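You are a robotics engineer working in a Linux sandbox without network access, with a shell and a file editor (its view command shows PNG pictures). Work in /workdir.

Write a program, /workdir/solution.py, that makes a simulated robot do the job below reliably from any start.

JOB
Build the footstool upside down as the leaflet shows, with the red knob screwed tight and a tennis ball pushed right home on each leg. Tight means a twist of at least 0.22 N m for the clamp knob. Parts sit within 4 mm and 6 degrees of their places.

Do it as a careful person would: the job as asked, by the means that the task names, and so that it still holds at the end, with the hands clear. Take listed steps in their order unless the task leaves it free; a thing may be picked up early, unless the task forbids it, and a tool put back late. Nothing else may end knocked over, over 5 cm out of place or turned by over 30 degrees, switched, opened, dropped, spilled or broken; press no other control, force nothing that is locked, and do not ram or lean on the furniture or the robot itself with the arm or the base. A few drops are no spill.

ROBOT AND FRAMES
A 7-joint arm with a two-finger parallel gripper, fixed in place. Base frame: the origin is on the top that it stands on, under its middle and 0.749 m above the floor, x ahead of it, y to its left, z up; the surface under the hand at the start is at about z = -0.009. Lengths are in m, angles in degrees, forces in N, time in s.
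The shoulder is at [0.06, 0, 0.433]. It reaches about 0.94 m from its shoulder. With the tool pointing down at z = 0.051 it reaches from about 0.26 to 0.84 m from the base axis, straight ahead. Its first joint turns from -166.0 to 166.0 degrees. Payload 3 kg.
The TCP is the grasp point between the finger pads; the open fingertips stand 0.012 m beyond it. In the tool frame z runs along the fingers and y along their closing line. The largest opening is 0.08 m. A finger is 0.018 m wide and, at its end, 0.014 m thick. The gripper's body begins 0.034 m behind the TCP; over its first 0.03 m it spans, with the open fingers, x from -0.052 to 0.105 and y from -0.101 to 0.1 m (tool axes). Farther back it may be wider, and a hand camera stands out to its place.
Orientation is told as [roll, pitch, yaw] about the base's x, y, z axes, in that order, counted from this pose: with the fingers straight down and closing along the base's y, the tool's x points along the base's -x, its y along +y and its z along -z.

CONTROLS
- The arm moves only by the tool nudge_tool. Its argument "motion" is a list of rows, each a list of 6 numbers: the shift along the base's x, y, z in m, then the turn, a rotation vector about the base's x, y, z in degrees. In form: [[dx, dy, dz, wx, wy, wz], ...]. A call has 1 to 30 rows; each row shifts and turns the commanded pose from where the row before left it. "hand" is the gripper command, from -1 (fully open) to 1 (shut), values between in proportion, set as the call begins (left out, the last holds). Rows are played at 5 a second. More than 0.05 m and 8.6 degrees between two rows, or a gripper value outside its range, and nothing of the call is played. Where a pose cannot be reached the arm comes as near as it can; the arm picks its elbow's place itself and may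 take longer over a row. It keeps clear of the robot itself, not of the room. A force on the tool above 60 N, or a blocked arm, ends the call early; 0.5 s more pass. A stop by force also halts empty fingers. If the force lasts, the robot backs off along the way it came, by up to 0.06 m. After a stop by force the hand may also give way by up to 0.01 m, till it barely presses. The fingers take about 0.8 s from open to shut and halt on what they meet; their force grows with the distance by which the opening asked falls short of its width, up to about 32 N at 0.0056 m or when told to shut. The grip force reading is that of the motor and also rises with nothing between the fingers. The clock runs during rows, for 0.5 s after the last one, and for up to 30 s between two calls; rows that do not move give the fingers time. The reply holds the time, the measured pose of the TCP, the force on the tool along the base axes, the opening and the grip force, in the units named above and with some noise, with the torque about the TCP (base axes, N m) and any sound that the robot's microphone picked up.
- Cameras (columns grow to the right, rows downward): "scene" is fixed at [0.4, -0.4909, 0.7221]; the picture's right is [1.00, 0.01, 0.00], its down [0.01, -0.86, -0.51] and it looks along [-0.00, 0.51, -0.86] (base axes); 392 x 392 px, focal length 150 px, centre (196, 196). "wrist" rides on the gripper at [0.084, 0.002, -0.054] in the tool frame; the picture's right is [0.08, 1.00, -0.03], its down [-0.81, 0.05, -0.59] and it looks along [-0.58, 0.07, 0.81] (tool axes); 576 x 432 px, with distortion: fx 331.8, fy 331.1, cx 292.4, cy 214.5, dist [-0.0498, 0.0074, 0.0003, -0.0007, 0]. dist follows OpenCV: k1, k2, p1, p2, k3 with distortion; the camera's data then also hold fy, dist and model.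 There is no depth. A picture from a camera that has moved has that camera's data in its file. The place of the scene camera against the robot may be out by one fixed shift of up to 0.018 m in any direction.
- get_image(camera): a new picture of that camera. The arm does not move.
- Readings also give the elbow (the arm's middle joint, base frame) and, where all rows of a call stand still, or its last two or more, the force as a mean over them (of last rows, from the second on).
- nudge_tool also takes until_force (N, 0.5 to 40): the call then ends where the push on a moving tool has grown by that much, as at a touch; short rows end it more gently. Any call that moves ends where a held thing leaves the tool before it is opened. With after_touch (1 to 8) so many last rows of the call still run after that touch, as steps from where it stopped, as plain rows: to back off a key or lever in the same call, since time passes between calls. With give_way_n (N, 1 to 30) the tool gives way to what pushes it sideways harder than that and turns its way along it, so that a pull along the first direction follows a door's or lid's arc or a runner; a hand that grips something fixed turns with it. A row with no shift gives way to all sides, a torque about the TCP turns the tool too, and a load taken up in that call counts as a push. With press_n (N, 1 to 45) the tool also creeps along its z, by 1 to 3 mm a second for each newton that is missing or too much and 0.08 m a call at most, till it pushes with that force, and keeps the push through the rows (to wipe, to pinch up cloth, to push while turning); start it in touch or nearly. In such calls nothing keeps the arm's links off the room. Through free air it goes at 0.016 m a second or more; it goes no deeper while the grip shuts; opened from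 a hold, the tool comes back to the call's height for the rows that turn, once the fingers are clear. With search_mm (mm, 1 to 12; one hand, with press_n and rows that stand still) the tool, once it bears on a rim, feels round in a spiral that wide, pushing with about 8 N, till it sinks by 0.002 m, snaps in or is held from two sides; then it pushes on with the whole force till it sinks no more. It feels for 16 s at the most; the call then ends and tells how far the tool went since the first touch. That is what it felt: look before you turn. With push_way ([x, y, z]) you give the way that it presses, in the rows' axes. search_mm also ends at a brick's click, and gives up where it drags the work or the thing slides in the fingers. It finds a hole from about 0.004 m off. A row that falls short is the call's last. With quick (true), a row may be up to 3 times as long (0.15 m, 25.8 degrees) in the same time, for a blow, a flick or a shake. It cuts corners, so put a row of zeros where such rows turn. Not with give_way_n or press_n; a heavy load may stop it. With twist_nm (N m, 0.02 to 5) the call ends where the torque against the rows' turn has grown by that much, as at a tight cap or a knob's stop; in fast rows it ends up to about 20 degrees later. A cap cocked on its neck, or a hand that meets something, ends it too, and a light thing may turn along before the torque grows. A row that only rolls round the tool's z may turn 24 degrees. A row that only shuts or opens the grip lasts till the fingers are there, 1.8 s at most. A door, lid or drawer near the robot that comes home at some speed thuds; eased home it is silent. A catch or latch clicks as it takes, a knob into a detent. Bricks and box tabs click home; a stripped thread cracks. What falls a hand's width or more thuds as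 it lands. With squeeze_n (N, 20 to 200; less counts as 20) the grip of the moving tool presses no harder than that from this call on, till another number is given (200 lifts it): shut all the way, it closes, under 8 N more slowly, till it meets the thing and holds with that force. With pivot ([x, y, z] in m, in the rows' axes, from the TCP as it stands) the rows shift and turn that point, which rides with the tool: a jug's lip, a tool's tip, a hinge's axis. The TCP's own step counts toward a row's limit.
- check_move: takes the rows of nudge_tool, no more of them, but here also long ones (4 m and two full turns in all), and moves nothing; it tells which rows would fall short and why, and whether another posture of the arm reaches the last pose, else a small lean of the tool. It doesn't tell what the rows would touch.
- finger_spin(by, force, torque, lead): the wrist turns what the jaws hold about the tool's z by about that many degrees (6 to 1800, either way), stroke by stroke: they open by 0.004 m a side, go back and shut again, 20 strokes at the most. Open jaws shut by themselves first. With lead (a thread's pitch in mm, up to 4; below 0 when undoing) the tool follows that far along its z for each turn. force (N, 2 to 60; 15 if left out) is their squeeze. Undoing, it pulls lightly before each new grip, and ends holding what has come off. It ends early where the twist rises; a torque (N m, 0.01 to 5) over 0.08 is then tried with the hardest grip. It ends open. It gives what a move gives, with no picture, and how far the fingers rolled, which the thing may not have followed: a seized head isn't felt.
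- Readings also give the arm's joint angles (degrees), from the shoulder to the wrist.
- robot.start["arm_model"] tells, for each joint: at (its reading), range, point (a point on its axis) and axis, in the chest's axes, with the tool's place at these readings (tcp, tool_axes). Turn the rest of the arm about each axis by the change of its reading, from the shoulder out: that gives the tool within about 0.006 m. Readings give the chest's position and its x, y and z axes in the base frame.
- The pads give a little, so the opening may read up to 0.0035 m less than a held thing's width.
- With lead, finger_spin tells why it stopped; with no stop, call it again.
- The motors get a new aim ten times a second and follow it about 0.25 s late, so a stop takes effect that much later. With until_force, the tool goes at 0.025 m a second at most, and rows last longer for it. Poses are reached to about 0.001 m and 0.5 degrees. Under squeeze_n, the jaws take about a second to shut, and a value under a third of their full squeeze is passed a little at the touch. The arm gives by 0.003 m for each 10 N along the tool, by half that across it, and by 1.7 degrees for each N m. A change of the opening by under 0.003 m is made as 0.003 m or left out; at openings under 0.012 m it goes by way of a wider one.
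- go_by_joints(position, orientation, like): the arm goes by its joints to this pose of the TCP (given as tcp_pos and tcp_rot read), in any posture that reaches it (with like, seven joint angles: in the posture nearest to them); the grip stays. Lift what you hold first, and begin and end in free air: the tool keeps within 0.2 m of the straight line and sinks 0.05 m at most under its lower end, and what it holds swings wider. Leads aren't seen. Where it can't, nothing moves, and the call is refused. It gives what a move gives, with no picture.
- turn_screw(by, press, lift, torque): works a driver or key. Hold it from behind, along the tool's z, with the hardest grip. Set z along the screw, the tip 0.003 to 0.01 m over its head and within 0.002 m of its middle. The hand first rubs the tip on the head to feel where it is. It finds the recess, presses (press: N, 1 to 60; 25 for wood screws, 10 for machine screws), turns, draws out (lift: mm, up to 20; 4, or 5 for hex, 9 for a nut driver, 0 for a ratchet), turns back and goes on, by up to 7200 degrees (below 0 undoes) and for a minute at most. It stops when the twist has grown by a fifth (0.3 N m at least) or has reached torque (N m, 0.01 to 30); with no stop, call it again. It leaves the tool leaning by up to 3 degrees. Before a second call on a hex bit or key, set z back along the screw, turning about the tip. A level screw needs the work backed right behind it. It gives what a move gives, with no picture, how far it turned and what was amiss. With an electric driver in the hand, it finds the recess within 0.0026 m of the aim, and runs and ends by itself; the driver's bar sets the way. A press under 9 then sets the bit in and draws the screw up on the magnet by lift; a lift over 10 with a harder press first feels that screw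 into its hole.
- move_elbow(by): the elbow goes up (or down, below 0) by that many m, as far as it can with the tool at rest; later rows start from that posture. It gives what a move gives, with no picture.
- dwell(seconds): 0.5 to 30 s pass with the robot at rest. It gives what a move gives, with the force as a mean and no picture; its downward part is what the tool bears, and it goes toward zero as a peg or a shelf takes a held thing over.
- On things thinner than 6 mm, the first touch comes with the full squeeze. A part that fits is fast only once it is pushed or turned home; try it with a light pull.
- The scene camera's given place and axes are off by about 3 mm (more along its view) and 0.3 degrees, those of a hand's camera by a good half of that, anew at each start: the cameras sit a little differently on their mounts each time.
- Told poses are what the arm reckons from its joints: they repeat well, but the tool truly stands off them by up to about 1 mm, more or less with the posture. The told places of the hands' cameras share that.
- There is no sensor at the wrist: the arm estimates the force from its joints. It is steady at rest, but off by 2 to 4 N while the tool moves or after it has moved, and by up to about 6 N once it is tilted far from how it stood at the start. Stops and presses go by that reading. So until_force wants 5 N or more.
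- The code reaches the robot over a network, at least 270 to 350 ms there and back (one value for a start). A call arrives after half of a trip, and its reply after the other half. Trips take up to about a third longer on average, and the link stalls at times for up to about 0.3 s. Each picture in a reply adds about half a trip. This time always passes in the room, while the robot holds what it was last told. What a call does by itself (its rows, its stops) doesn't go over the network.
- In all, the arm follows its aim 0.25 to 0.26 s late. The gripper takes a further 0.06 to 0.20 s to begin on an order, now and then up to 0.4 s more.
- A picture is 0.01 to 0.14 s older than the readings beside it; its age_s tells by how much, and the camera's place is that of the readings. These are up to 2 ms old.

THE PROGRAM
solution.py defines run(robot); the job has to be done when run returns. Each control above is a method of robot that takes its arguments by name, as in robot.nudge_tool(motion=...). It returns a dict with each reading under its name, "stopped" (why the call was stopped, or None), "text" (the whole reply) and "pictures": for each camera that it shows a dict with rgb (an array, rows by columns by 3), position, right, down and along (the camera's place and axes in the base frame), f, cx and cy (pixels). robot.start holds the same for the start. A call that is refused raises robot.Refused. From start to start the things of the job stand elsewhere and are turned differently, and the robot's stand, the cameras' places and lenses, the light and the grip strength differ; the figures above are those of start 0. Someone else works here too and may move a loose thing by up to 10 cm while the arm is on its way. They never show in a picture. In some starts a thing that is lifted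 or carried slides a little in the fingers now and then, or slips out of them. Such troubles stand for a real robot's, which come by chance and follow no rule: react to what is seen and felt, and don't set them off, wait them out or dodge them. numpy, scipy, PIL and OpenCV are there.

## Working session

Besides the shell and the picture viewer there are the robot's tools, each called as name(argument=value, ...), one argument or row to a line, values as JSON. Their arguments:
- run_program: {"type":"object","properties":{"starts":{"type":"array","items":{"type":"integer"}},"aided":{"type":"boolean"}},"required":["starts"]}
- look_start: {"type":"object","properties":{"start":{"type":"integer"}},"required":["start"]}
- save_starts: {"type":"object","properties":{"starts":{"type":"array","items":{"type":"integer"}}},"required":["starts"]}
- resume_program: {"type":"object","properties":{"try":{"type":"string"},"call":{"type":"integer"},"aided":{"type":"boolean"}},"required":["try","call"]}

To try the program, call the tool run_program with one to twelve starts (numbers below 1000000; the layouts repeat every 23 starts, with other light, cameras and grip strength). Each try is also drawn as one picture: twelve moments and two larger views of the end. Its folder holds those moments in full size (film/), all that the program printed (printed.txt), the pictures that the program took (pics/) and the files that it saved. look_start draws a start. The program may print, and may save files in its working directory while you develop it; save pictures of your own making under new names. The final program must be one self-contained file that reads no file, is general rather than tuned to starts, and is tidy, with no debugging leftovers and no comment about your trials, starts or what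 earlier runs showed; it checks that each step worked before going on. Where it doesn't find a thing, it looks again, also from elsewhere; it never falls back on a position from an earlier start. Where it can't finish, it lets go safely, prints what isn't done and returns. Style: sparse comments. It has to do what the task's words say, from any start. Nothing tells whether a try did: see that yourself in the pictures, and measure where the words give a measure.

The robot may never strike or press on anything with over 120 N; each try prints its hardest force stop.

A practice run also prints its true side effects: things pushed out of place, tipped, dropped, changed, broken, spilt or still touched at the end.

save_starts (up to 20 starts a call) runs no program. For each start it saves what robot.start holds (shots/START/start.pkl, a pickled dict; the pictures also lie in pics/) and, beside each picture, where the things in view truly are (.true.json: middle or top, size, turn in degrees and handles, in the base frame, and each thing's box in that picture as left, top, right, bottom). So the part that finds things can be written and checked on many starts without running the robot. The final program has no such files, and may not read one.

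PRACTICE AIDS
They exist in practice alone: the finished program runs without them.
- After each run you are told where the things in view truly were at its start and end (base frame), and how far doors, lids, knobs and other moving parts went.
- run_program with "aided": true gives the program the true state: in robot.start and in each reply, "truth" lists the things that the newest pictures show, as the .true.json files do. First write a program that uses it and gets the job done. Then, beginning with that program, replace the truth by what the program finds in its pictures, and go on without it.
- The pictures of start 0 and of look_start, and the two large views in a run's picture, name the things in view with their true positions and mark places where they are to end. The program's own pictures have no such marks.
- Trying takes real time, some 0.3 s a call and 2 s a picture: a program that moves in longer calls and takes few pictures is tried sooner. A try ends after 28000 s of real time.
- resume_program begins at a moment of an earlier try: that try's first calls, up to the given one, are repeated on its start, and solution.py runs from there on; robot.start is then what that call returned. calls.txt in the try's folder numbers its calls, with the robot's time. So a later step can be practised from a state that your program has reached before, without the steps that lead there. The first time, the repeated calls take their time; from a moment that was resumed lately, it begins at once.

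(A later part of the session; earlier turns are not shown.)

run_program(
  starts=[1033,1034,1035,1036,1037,1038,1039,1040,1042,1043,1044,1045],
)

```text
start 1033: the program ran to its end; ended at 1052 s after 480 calls; force stops 0; side effects: none; picture: runs/082_start1033/film.png
truly, at the start (base frame, m): footstool leg middle [0.721, 0.225, 0.074], turned -82.0 degrees; footstool leg middle [0.211, 0.556, 0.074], turned -174.0 degrees; footstool leg middle [0.673, 0.273, 0.074], turned -25.0 degrees; footstool leg middle [0.147, 0.578, 0.074], turned -128.0 degrees; cross brace middle [0.26, 0.661, 0.004], turned -23.0 degrees; tennis ball middle [0.766, 0.297, 0.026], turned -84.0 degrees; tennis ball middle [0.697, 0.366, 0.026], turned 19.0 degrees; tennis ball middle [0.835, 0.367, 0.026], turned 47.0 degrees; tennis ball middle [0.766, 0.435, 0.026], turned 102.0 degrees; clamp knob middle [0.267, 0.522, 0.007], turned 143.0 degrees; footstool leaflet middle [0.589, 0.14, 0.115], turned 141.0 degrees; tennis ball tray middle [0.742, 0.342, 0.006], turned 135.0 degrees
truly, at the end (base frame, m): footstool leg middle [0.57, 0.443, 0.094], turned -42.0 degrees; footstool leg middle [0.568, 0.569, 0.094], turned -155.0 degrees; cross brace middle [0.505, 0.505, 0.106], turned -89.0 degrees; tennis ball middle [0.442, 0.568, 0.147], turned -23.0 degrees; tennis ball middle [0.568, 0.569, 0.147], turned 50.0 degrees; tennis ball middle [0.57, 0.443, 0.147], turned -171.0 degrees; tennis ball middle [0.443, 0.441, 0.147], turned 132.0 degrees; clamp knob middle [0.505, 0.505, 0.125], turned -176.0 degrees; footstool seat middle [0.505, 0.505, 0.059], turned -179.0 degrees; tennis ball tray middle [0.742, 0.339, 0.006], turned 135.0 degrees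; footstool leaflet middle [0.589, 0.14, 0.115], turned 141.0 degrees
The knob is tight at 0.40 N m.
The footstool is built.

start 1034: the program ran to its end; ended at 1048 s after 487 calls; force stops 0; side effects: none; picture: runs/082_start1034/film.png
truly, at the start (base frame, m): footstool leg middle [0.771, 0.136, 0.076], turned 14.0 degrees; footstool leg middle [0.285, 0.573, 0.076], turned 153.0 degrees; footstool leg middle [0.719, 0.177, 0.076], turned 86.0 degrees; footstool leg middle [0.231, 0.647, 0.076], turned 50.0 degrees; cross brace middle [0.382, 0.692, 0.007], turned 38.0 degrees; tennis ball middle [0.806, 0.211, 0.029], turned -25.0 degrees; tennis ball middle [0.732, 0.27, 0.029], turned -79.0 degrees; tennis ball middle [0.865, 0.285, 0.029], turned 29.0 degrees; tennis ball middle [0.791, 0.344, 0.029], turned 22.0 degrees; clamp knob middle [0.324, 0.534, 0.011], turned -162.0 degrees; footstool leaflet middle [0.595, 0.06, 0.126], turned 133.0 degrees
truly, at the end (base frame, m): footstool leg middle [0.641, 0.425, 0.094], turned 67.0 degrees; footstool leg middle [0.563, 0.52, 0.094], turned 113.0 degrees; footstool leg middle [0.546, 0.346, 0.094], turned 86.0 degrees; footstool leg middle [0.468, 0.441, 0.095], turned 30.0 degrees; cross brace middle [0.555, 0.433, 0.107], turned 40.0 degrees; tennis ball middle [0.468, 0.441, 0.147], turned -6.0 degrees; tennis ball middle [0.563, 0.52, 0.147], turned -39.0 degrees; tennis ball middle [0.641, 0.425, 0.146], turned 153.0 degrees; tennis ball middle [0.546, 0.346, 0.147], turned 31.0 degrees; clamp knob middle [0.554, 0.433, 0.125], turned -122.0 degrees; footstool seat middle [0.554, 0.433, 0.061], turned 130.0 degrees; tennis ball tray middle [0.777, 0.251, 0.01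], turned 141.0 degrees; footstool leaflet middle [0.595, 0.06, 0.126], turned 133.0 degrees
Setback: the leg was sliding out of the fingers.
The knob is tight at 0.33 N m.
The footstool is built.

start 1035: the program ran to its end; ended at 1033 s after 479 calls; force stops 0; side effects: none; picture: runs/082_start1035/film.png
truly, at the start (base frame, m): footstool leg middle [0.622, 0.117, 0.07], turned -122.0 degrees; footstool leg middle [0.162, -0.327, 0.07], turned 3.0 degrees; footstool leg middle [0.553, 0.06, 0.07], turned 29.0 degrees; footstool leg middle [0.134, -0.416, 0.07], turned -45.0 degrees; cross brace middle [0.042, -0.302, 0.002], turned -37.0 degrees; tennis ball middle [0.549, 0.154, 0.024], turned -107.0 degrees; tennis ball middle [0.488, 0.082, 0.024], turned -140.0 degrees; tennis ball middle [0.477, 0.214, 0.024], turned -16.0 degrees; tennis ball middle [0.416, 0.142, 0.024], turned 2.0 degrees; clamp knob middle [0.235, -0.367, 0.002], turned 16.0 degrees; tennis ball tray middle [0.508, 0.127, 0.005], turned -130.0 degrees; footstool leaflet middle [0.701, -0.032, 0.118], turned -132.0 degrees
truly, at the end (base frame, m): footstool leg middle [0.4, -0.226, 0.089], turned -159.0 degrees; footstool leg middle [0.413, -0.105, 0.089], turned 57.0 degrees; footstool leg middle [0.278, -0.213, 0.089], turned 3.0 degrees; footstool leg middle [0.291, -0.092, 0.089], turned -12.0 degrees; cross brace middle [0.346, -0.159, 0.101], turned -6.0 degrees; tennis ball middle [0.4, -0.226, 0.14], turned -133.0 degrees; tennis ball middle [0.291, -0.092, 0.14], turned -176.0 degrees; tennis ball middle [0.278, -0.213, 0.14], turned 108.0 degrees; tennis ball middle [0.413, -0.105, 0.14], turned -4.0 degrees; clamp knob middle [0.346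, -0.159, 0.119], turned -51.0 degrees; footstool seat middle [0.346, -0.159, 0.055], turned 174.0 degrees; footstool leaflet middle [0.701, -0.032, 0.118], turned -132.0 degrees; brace tray middle [0.076, -0.317, 0.005], turned -114.0 degrees
The knob is tight at 0.36 N m.
The footstool is built.

start 1036: the program ran to its end; ended at 1059 s after 472 calls; force stops 0; side effects: none; picture: runs/082_start1036/film.png
truly, at the start (base frame, m): footstool leg middle [0.415, 0.46, 0.081], turned -80.0 degrees; footstool leg middle [0.343, -0.223, 0.081], turned -151.0 degrees; footstool leg middle [0.415, 0.39, 0.081], turned 158.0 degrees; footstool leg middle [0.342, -0.293, 0.081], turned -135.0 degrees; cross brace middle [0.223, -0.21, 0.009], turned 93.0 degrees; tennis ball middle [0.33, 0.44, 0.032], turned 114.0 degrees; tennis ball middle [0.33, 0.341, 0.032], turned 152.0 degrees; tennis ball middle [0.23, 0.44, 0.032], turned 132.0 degrees; tennis ball middle [0.23, 0.341, 0.032], turned 83.0 degrees; clamp knob middle [0.426, -0.181, 0.009], turned 150.0 degrees; tennis ball tray middle [0.315, 0.39, 0.012], turned -90.0 degrees; footstool leaflet middle [0.569, 0.393, 0.125], turned -93.0 degrees; footstool seat middle [0.314, 0.12, 0.066], turned -108.0 degrees
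truly, at the end (base frame, m): footstool leg middle [0.431, 0.152, 0.101], turned -126.0 degrees; footstool leg middle [0.302, 0.166, 0.101], turned -46.0 degrees; footstool leg middle [0.417, 0.023, 0.101], turned 112.0 degrees; footstool leg middle [0.288, 0.037, 0.101], turned -101.0 degrees; cross brace middle [0.36, 0.095, 0.114], turned 84.0 degrees; tennis ball middle [0.431, 0.152, 0.156], turned 49.0 degrees; tennis ball middle [0.288, 0.037, 0.156], turned 166.0 degrees; tennis ball middle [0.417, 0.023, 0.156], turned 6.0 degrees; tennis ball middle [0.302, 0.166, 0.156], turned -94.0 degrees; clamp knob middle [0.36, 0.094, 0.133], turned -35.0 degrees; footstool seat middle [0.36, 0.094, 0.066], turned -96.0 degrees; footstool leaflet middle [0.569, 0.393, 0.125], turned -93.0 degrees; tennis ball tray middle [0.315, 0.391, 0.012], turned -90.0 degrees
The knob is tight at 0.32 N m.
The footstool is built.

start 1037: the program ran to its end; ended at 1441 s after 731 calls; force stops 0; side effects: none; picture: runs/082_start1037/film.png
truly, at the start (base frame, m): footstool leg middle [0.623, 0.098, 0.079], turned 11.0 degrees; footstool leg middle [0.209, -0.381, 0.079], turned 139.0 degrees; footstool leg middle [0.575, 0.047, 0.079], turned -134.0 degrees; footstool leg middle [0.17, -0.439, 0.079], turned -171.0 degrees; cross brace middle [0.091, -0.315, 0.007], turned 67.0 degrees; tennis ball middle [0.548, 0.142, 0.03], turned 94.0 degrees; tennis ball middle [0.479, 0.07, 0.03], turned 7.0 degrees; tennis ball middle [0.511, 0.219, 0.03], turned 88.0 degrees; tennis ball middle [0.407, 0.138, 0.03], turned 89.0 degrees; footstool seat middle [0.32, -0.115, 0.064], turned -158.0 degrees; footstool leaflet middle [0.7, -0.037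, 0.118], turned -131.0 degrees; brace tray middle [0.127, -0.325, 0.01], turned -124.0 degrees
truly, at the end (base frame, m): footstool leg middle [0.427, -0.198, 0.099], turned -63.0 degrees; footstool leg middle [0.391, -0.073, 0.099], turned 146.0 degrees; footstool leg middle [0.303, -0.233, 0.099], turned 131.0 degrees; footstool leg middle [0.267, -0.109, 0.099], turned -126.0 degrees; cross brace middle [0.348, -0.154, 0.112], turned 106.0 degrees; tennis ball middle [0.428, -0.198, 0.153], turned 11.0 degrees; tennis ball middle [0.268, -0.109, 0.153], turned -47.0 degrees; tennis ball middle [0.303, -0.233, 0.154], turned 34.0 degrees; tennis ball middle [0.391, -0.073, 0.153], turned 85.0 degrees; clamp knob middle [0.347, -0.153, 0.131], turned -167.0 degrees; footstool seat middle [0.347, -0.153, 0.064], turned -164.0 degrees; footstool leaflet middle [0.7, -0.037, 0.118], turned -131.0 degrees; tennis ball tray middle [0.502, 0.116, 0.01], turned -134.0 degrees; brace tray middle [0.126, -0.325, 0.01], turned -124.0 degrees
The knob is tight at 0.34 N m.
The footstool is built.

start 1038: the program ran to its end; ended at 1081 s after 464 calls; force stops 0; side effects: none; picture: runs/082_start1038/film.png
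truly, at the start (base frame, m): footstool leg middle [0.636, 0.086, 0.069], turned 47.0 degrees; footstool leg middle [0.36, 0.605, 0.069], turned -112.0 degrees; footstool leg middle [0.606, 0.144, 0.069], turned 9.0 degrees; footstool leg middle [0.321, 0.656, 0.069], turned 119.0 degrees; cross brace middle [0.47, 0.672, 0.002], turned -58.0 degrees; tennis ball middle [0.697, 0.14, 0.023], turned -91.0 degrees; tennis ball middle [0.654, 0.221, 0.023], turned 160.0 degrees; tennis ball middle [0.779, 0.183, 0.023], turned 15.0 degrees; tennis ball middle [0.736, 0.265, 0.023], turned 173.0 degrees; clamp knob middle [0.386, 0.562, 0.005], turned 3.0 degrees; footstool leaflet middle [0.492, 0.04, 0.118], turned 121.0 degrees; footstool seat middle [0.542, 0.422, 0.054], turned 116.0 degrees; tennis ball tray middle [0.688, 0.187, 0.004], turned 118.0 degrees
truly, at the end (base frame, m): footstool leg middle [0.462, 0.45, 0.087], turned 54.0 degrees; footstool leg middle [0.57, 0.503, 0.087], turned 6.0 degrees; footstool leg middle [0.623, 0.395, 0.087], turned 55.0 degrees; cross brace middle [0.543, 0.423, 0.099], turned -64.0 degrees; tennis ball middle [0.462, 0.45, 0.138], turned -85.0 degrees; tennis ball middle [0.57, 0.503, 0.138], turned 162.0 degrees; tennis ball middle [0.623, 0.395, 0.138], turned 10.0 degrees; tennis ball middle [0.515, 0.342, 0.138], turned 168.0 degrees; clamp knob middle [0.542, 0.422, 0.117], turned -47.0 degrees; footstool seat middle [0.542, 0.422, 0.054], turned 116.0 degrees; tennis ball tray middle [0.687, 0.187, 0.004], turned 118.0 degrees; footstool leaflet middle [0.492, 0.04, 0.118], turned 121.0 degrees; brace tray middle [0.434, 0.661, 0.004], turned 127.0 degrees
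The knob is tight at 0.35 N m.
Setback: the ball slipped out of the fingers.
The footstool is built.

start 1039: the program ran to its end; ended at 1002 s after 451 calls; force stops 0; side effects: none; picture: runs/082_start1039/film.png
truly, at the start (base frame, m): footstool leg middle [0.793, 0.375, 0.077], turned 35.0 degrees; footstool leg middle [0.349, -0.132, 0.077], turned -17.0 degrees; footstool leg middle [0.752, 0.321, 0.077], turned 29.0 degrees; footstool leg middle [0.3, -0.209, 0.077], turned -82.0 degrees; cross brace middle [0.268, -0.062, 0.008], turned -50.0 degrees; tennis ball middle [0.716, 0.408, 0.03], turned 18.0 degrees; tennis ball middle [0.658, 0.332, 0.03], turned 48.0 degrees; tennis ball middle [0.673, 0.477, 0.03], turned 135.0 degrees; tennis ball middle [0.581, 0.389, 0.03], turned -147.0 degrees; footstool seat middle [0.507, 0.156, 0.063], turned -150.0 degrees; tennis ball tray middle [0.675, 0.379, 0.011], turned -127.0 degrees; footstool leaflet middle [0.885, 0.229, 0.124], turned -129.0 degrees; brace tray middle [0.278, -0.094, 0.011], turned -134.0 degrees
truly, at the end (base frame, m): footstool leg middle [0.592, 0.133, 0.097], turned 27.0 degrees; footstool leg middle [0.53, 0.241, 0.097], turned 81.0 degrees; footstool leg middle [0.484, 0.069, 0.097], turned -71.0 degrees; footstool leg middle [0.421, 0.177, 0.097], turned -32.0 degrees; cross brace middle [0.506, 0.155, 0.109], turned 30.0 degrees; tennis ball middle [0.484, 0.069, 0.149], turned -43.0 degrees; tennis ball middle [0.421, 0.177, 0.15], turned -15.0 degrees; tennis ball middle [0.593, 0.133, 0.149], turned 175.0 degrees; tennis ball middle [0.53, 0.241, 0.149], turned -156.0 degrees; clamp knob middle [0.506, 0.155, 0.128], turned -116.0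 degrees; footstool seat middle [0.506, 0.155, 0.063], turned -150.0 degrees; footstool leaflet middle [0.885, 0.229, 0.124], turned -129.0 degrees; tennis ball tray middle [0.676, 0.379, 0.011], turned -127.0 degrees
The knob is tight at 0.39 N m.
The footstool is built.

start 1040: the program ran to its end; ended at 1014 s after 451 calls; force stops 0; side effects: none; picture: runs/082_start1040/film.png
truly, at the start (base frame, m): footstool leg middle [0.441, 0.026, 0.081], turned 72.0 degrees; footstool leg middle [0.341, 0.555, 0.081], turned -39.0 degrees; footstool leg middle [0.482, -0.03, 0.081], turned 115.0 degrees; cross brace middle [0.325, -0.045, 0.01], turned 133.0 degrees; tennis ball middle [0.25, 0.592, 0.033], turned -131.0 degrees; tennis ball middle [0.265, 0.494, 0.033], turned 37.0 degrees; tennis ball middle [0.171, 0.715, 0.029], turned -88.0 degrees; tennis ball middle [0.167, 0.479, 0.033], turned -168.0 degrees; clamp knob middle [0.403, 0.05, 0.013], turned 66.0 degrees; footstool seat middle [0.306, 0.279, 0.066], turned -116.0 degrees; tennis ball tray middle [0.243, 0.54, 0.012], turned -82.0 degrees; footstool leaflet middle [0.489, 0.598, 0.125], turned -83.0 degrees
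truly, at the end (base frame, m): footstool leg middle [0.391, 0.308, 0.101], turned -100.0 degrees; footstool leg middle [0.275, 0.364, 0.101], turned 107.0 degrees; footstool leg middle [0.336, 0.192, 0.101], turned -15.0 degrees; footstool leg middle [0.22, 0.247, 0.101], turned -1.0 degrees; cross brace middle [0.305, 0.277, 0.114], turned 155.0 degrees; tennis ball middle [0.336, 0.192, 0.155], turned 164.0 degrees; tennis ball middle [0.22, 0.248, 0.155], turned -48.0 degrees; tennis ball middle [0.391, 0.308, 0.155], turned -113.0 degrees; tennis ball middle [0.275, 0.364, 0.155], turned -164.0 degrees; clamp knob middle [0.305, 0.278, 0.133], turned -33.0 degrees; footstool seat middle [0.305, 0.278, 0.066], turned -116.0 degrees; footstool leaflet middle [0.489, 0.598, 0.125], turned -83.0 degrees; tennis ball tray middle [0.243, 0.54, 0.012], turned -81.0 degrees; brace tray middle [0.362, -0.033, 0.012], turned -54.0 degrees
The knob is tight at 0.37 N m.
The footstool is built.

start 1042: the program ran to its end; ended at 1053 s after 488 calls; force stops 0; side effects: none; picture: runs/082_start1042/film.png
truly, at the start (base frame, m): footstool leg middle [0.618, 0.115, 0.074], turned -165.0 degrees; footstool leg middle [0.218, -0.381, 0.074], turned 106.0 degrees; footstool leg middle [0.567, 0.069, 0.074], turned 112.0 degrees; footstool leg middle [0.176, -0.436, 0.074], turned 125.0 degrees; cross brace middle [0.1, -0.298, 0.003], turned -37.0 degrees; tennis ball middle [0.547, 0.164, 0.025], turned 126.0 degrees; tennis ball middle [0.473, 0.097, 0.025], turned -100.0 degrees; tennis ball middle [0.48, 0.238, 0.025], turned 80.0 degrees; tennis ball middle [0.406, 0.171, 0.025], turned -43.0 degrees; clamp knob middle [0.244, -0.328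, 0.006], turned -169.0 degrees; brace tray middle [0.138, -0.321, 0.005], turned -127.0 degrees; footstool seat middle [0.333, -0.105, 0.059], turned -150.0 degrees
truly, at the end (base frame, m): footstool leg middle [0.437, -0.159, 0.094], turned 143.0 degrees; footstool leg middle [0.36, -0.056, 0.094], turned -19.0 degrees; footstool leg middle [0.334, -0.237, 0.094], turned 20.0 degrees; footstool leg middle [0.256, -0.133, 0.094], turned 162.0 degrees; cross brace middle [0.347, -0.146, 0.107], turned 37.0 degrees; tennis ball middle [0.437, -0.159, 0.148], turned 92.0 degrees; tennis ball middle [0.256, -0.133, 0.148], turned -164.0 degrees; tennis ball middle [0.334, -0.237, 0.148], turned -53.0 degrees; tennis ball middle [0.36, -0.056, 0.148], turned 141.0 degrees; clamp knob middle [0.347, -0.146, 0.126], turned 28.0 degrees; footstool seat middle [0.347, -0.146, 0.059], turned -143.0 degrees; footstool leaflet middle [0.699, -0.02, 0.12], turned -131.0 degrees; tennis ball tray middle [0.5, 0.142, 0.005], turned -138.0 degrees; brace tray middle [0.142, -0.324, 0.005], turned -127.0 degrees
The knob is tight at 0.33 N m.
The footstool is built.

start 1043: the program ran to its end; ended at 1112 s after 502 calls; force stops 0; side effects: none; picture: runs/082_start1043/film.png
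truly, at the start (base frame, m): footstool leg middle [0.093, -0.701, 0.08], turned 38.0 degrees; footstool leg middle [0.194, -0.024, 0.08], turned -50.0 degrees; footstool leg middle [0.101, -0.633, 0.08], turned 107.0 degrees; footstool leg middle [0.19, 0.045, 0.08], turned 2.0 degrees; cross brace middle [0.339, -0.003, 0.009], turned -89.0 degrees; tennis ball middle [0.179, -0.691, 0.032], turned -127.0 degrees; tennis ball middle [0.189, -0.593, 0.032], turned -148.0 degrees; tennis ball middle [0.276, -0.702, 0.032], turned -178.0 degrees; tennis ball middle [0.287, -0.604, 0.032], turned 79.0 degrees; clamp knob middle [0.196, -0.066, 0.013], turned -63.0 degrees; footstool leaflet middle [-0.054, -0.622, 0.124], turned 83.0 degrees; footstool seat middle [0.203, -0.348, 0.065], turned 72.0 degrees; tennis ball tray middle [0.199, -0.643, 0.012], turned 84.0 degrees
truly, at the end (base frame, m): footstool leg middle [0.283, -0.307, 0.099], turned 140.0 degrees; footstool leg middle [0.244, -0.429, 0.099], turned 100.0 degrees; footstool leg middle [0.122, -0.389, 0.099], turned -96.0 degrees; cross brace middle [0.203, -0.348, 0.112], turned 162.0 degrees; tennis ball middle [0.244, -0.429, 0.153], turned -165.0 degrees; tennis ball middle [0.161, -0.267, 0.153], turned -165.0 degrees; tennis ball middle [0.283, -0.307, 0.153], turned 124.0 degrees; tennis ball middle [0.122, -0.389, 0.153], turned 51.0 degrees; clamp knob middle [0.202, -0.348, 0.131], turned 49.0 degrees; footstool seat middle [0.203, -0.348, 0.065], turned 72.0 degrees; brace tray middle [0.292, -0.017, 0.012], turned 93.0 degrees; tennis ball tray middle [0.198, -0.643, 0.012], turned 84.0 degrees
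The knob is tight at 0.42 N m.
The footstool is built.

start 1044: the program ran to its end; ended at 1076 s after 448 calls; force stops 0; side effects: none; picture: runs/082_start1044/film.png
truly, at the start (base frame, m): footstool leg middle [0.587, 0.182, 0.078], turned -40.0 degrees; footstool leg middle [0.239, -0.299, 0.078], turned -165.0 degrees; footstool leg middle [0.575, 0.125, 0.078], turned -124.0 degrees; footstool leg middle [0.211, -0.361, 0.078], turned -84.0 degrees; cross brace middle [0.133, -0.257, 0.008], turned -105.0 degrees; tennis ball middle [0.538, 0.214, 0.031], turned 152.0 degrees; tennis ball middle [0.479, 0.137, 0.031], turned 173.0 degrees; tennis ball middle [0.526, 0.347, 0.027], turned -43.0 degrees; tennis ball middle [0.402, 0.196, 0.031], turned 173.0 degrees; clamp knob middle [0.331, -0.29, 0.008], turned 50.0 degrees; tennis ball tray middle [0.497, 0.184, 0.011], turned -127.0 degrees; footstool leaflet middle [0.701, 0.049, 0.127], turned -127.0 degrees; footstool seat middle [0.33, -0.042, 0.063], turned -137.0 degrees
truly, at the end (base frame, m): footstool leg middle [0.448, -0.086, 0.098], turned -91.0 degrees; footstool leg middle [0.354, -0.001, 0.098], turned -168.0 degrees; footstool leg middle [0.363, -0.18, 0.098], turned -126.0 degrees; footstool leg middle [0.269, -0.095, 0.098], turned -66.0 degrees; cross brace middle [0.359, -0.091, 0.11], turned -42.0 degrees; tennis ball middle [0.362, -0.18, 0.151], turned 50.0 degrees; tennis ball middle [0.269, -0.095, 0.151], turned -159.0 degrees; tennis ball middle [0.449, -0.086, 0.151], turned -76.0 degrees; tennis ball middle [0.354, -0.001, 0.152], turned -9.0 degrees; clamp knob middle [0.358, -0.09, 0.129], turned 53.0 degrees; footstool seat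 middle [0.358, -0.09, 0.063], turned -132.0 degrees; footstool leaflet middle [0.701, 0.049, 0.127], turned -127.0 degrees; tennis ball tray middle [0.497, 0.184, 0.011], turned -127.0 degrees; brace tray middle [0.149, -0.258, 0.011], turned -115.0 degrees
The knob is tight at 0.47 N m.
The footstool is built.

start 1045: the program ran to its end; ended at 1015 s after 449 calls; force stops 0; side effects: none; picture: runs/082_start1045/film.png
truly, at the start (base frame, m): footstool leg middle [0.577, 0.337, 0.074], turned 101.0 degrees; footstool leg middle [-0.021, 0.66, 0.074], turned 49.0 degrees; footstool leg middle [0.522, 0.375, 0.074], turned 82.0 degrees; footstool leg middle [-0.08, 0.69, 0.074], turned -13.0 degrees; cross brace middle [0.038, 0.767, 0.006], turned -108.0 degrees; tennis ball middle [0.607, 0.414, 0.028], turned 171.0 degrees; tennis ball middle [0.528, 0.468, 0.028], turned -19.0 degrees; tennis ball middle [0.66, 0.493, 0.028], turned 92.0 degrees; tennis ball middle [0.582, 0.546, 0.028], turned -117.0 degrees; clamp knob middle [0.037, 0.619, 0.009], turned -138.0 degrees; brace tray middle [0.022, 0.744, 0.008], turned 153.0 degrees; footstool seat middle [0.302, 0.601, 0.059], turned -167.0 degrees
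truly, at the end (base frame, m): footstool leg middle [0.229, 0.651, 0.093], turned 163.0 degrees; footstool leg middle [0.256, 0.532, 0.093], turned 2.0 degrees; footstool leg middle [0.35, 0.678, 0.093], turned 75.0 degrees; footstool leg middle [0.376, 0.557, 0.093], turned -42.0 degrees; cross brace middle [0.303, 0.605, 0.105], turned -168.0 degrees; tennis ball middle [0.229, 0.651, 0.145], turned -137.0 degrees; tennis ball middle [0.35, 0.679, 0.145], turned 0.0 degrees; tennis ball middle [0.376, 0.557, 0.145], turned 63.0 degrees; tennis ball middle [0.256, 0.532, 0.145], turned -134.0 degrees; clamp knob middle [0.303, 0.604, 0.124], turned 172.0 degrees; footstool seat middle [0.303, 0.604, 0.059], turned -168.0 degrees; tennis ball tray middle [0.576, 0.453, 0.008], turned 146.0 degrees; footstool leaflet middle [0.428, 0.256, 0.118], turned 148.0 degrees
The knob is tight at 0.34 N m.
The footstool is built.
```

```bash
cd /workdir; cat > dev/ends.py <<'E'
import sys,glob,cv2,numpy as np
ims=[]
for d in sorted(glob.glob(f'/workdir/runs/{sys.argv[1]}_*')):
    f=sorted(glob.glob(d+'/pics/*_wrist.png'),key=lambda f:int(f.split('/')[-1].split('_')[0]))[-1]
    im=cv2.resize(cv2.imread(f),(400,300),interpolation=cv2.INTER_AREA); cv2.putText(im,d.split('start')[-1],(4,18),0,.6,(255,0,255),2); ims.append(im)
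while len(ims)%4: ims.append(ims[0]*0)
cv2.imwrite('/workdir/tmp/a.png',np.vstack([np.hstack(ims[i:i+4]) for i in range(0,len(ims),4)]))
E
python3 dev/ends.py 082; for s in 1037 1036; do awk '{printf "%s", ($4=="nudge_tool"?"n":($4=="get_image"?"I":"G"))}' runs/082_start$s/calls.txt; echo; done
```

```text
InGGIGIGIGIGIGIGIGIGIGIGIGIGIGIGGGIGIGIGnnnnnnGIGInGIGInGInnnnnGnInnnnInGGIGInGInnnnnInnnnInGIGInGInnnnnGnInnnnInGGIGInGInnnnnnGnInnnnInGGIGInGInnnnnnGnInnnnInGIGInGGInnnnnnGnIInnnnnIGnnnnInnnnInnnnInnnnInnnnInnnnInnnnInnnnInnnnInnnnInnnnInnnnInnnnInnnnInnnnInnnnInnnnInnnnInnnnnInnnnInnnnInnnnInnnnnInnnnInnnnInnnnnIGnnnnnnnnnnnInnnnnnnnnnnnInnnnnnnnnnnnInnnnnnnnnnnnInnnnnnnnnnnnInnnnnnnnnnnnInnnnnnnnnnnnInGGnnnnInnnnInnnnnIGnnnnnnnnnnnInnnnnnnnnnnnInnnnnnnnnnnnInnnnnnnnnnnnInnnnnnnnnnnnInnnnnnnnnnnnInnnnnnnnnnnnInGnnnnInnnnInnnnnIGnnnnnnnnnnnInnnnnnnnnnnnInnnnnnnnnnnnInnnnnnnnnnnnInnnnnnnnnnnnInnnnnnnnnnnnnnGIGIGInnnnnInnnnInnnnnnnnInGIGIGInnnnnGnGnInnnnInGnnnnnnInGGIGIGInnnnnnGInnnnInnnnnnInGGIGIGInnnnGnInnnnnInnnnnnnnIn
InGIGIGIGIGIGIGIGIGIGIGIGIGGIGGIGGGIGIGIGnnnnnnGIGInGGIGInGInnnnnnnGInnnnInGGIGInGInnnnnnInnnnInGIGInGInnnnnnnGInnnnInGGIGInGInnnnnInnnnInGGIGInGInnnnnnnGnInnnnInGGIGInGInnnnnnnIInnnnnIGnnnnInnnnInnnnInnnnInnnnInnnnInnnnInnnnnInnnnInnnnInnnnInnnnInnnnInnnnInnnnnInnnnInnnnInnnnInnnnInnnnnIGnnnnnnnnnnnInnnnnnnnnnnnInnnnnnnnnnnnInnnnnnnnnnnnInnnnnnnnnnnnnnGGIGIGInnnnnGnnInnnnInGnnnnnInGGIGIGInnnnnGnInnnnInGnnnnnInGGIGIGInnnnnGnInnnnInnnnnnnInGGIGIGInnnnnnnInnnnInnnnnnnIn
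```

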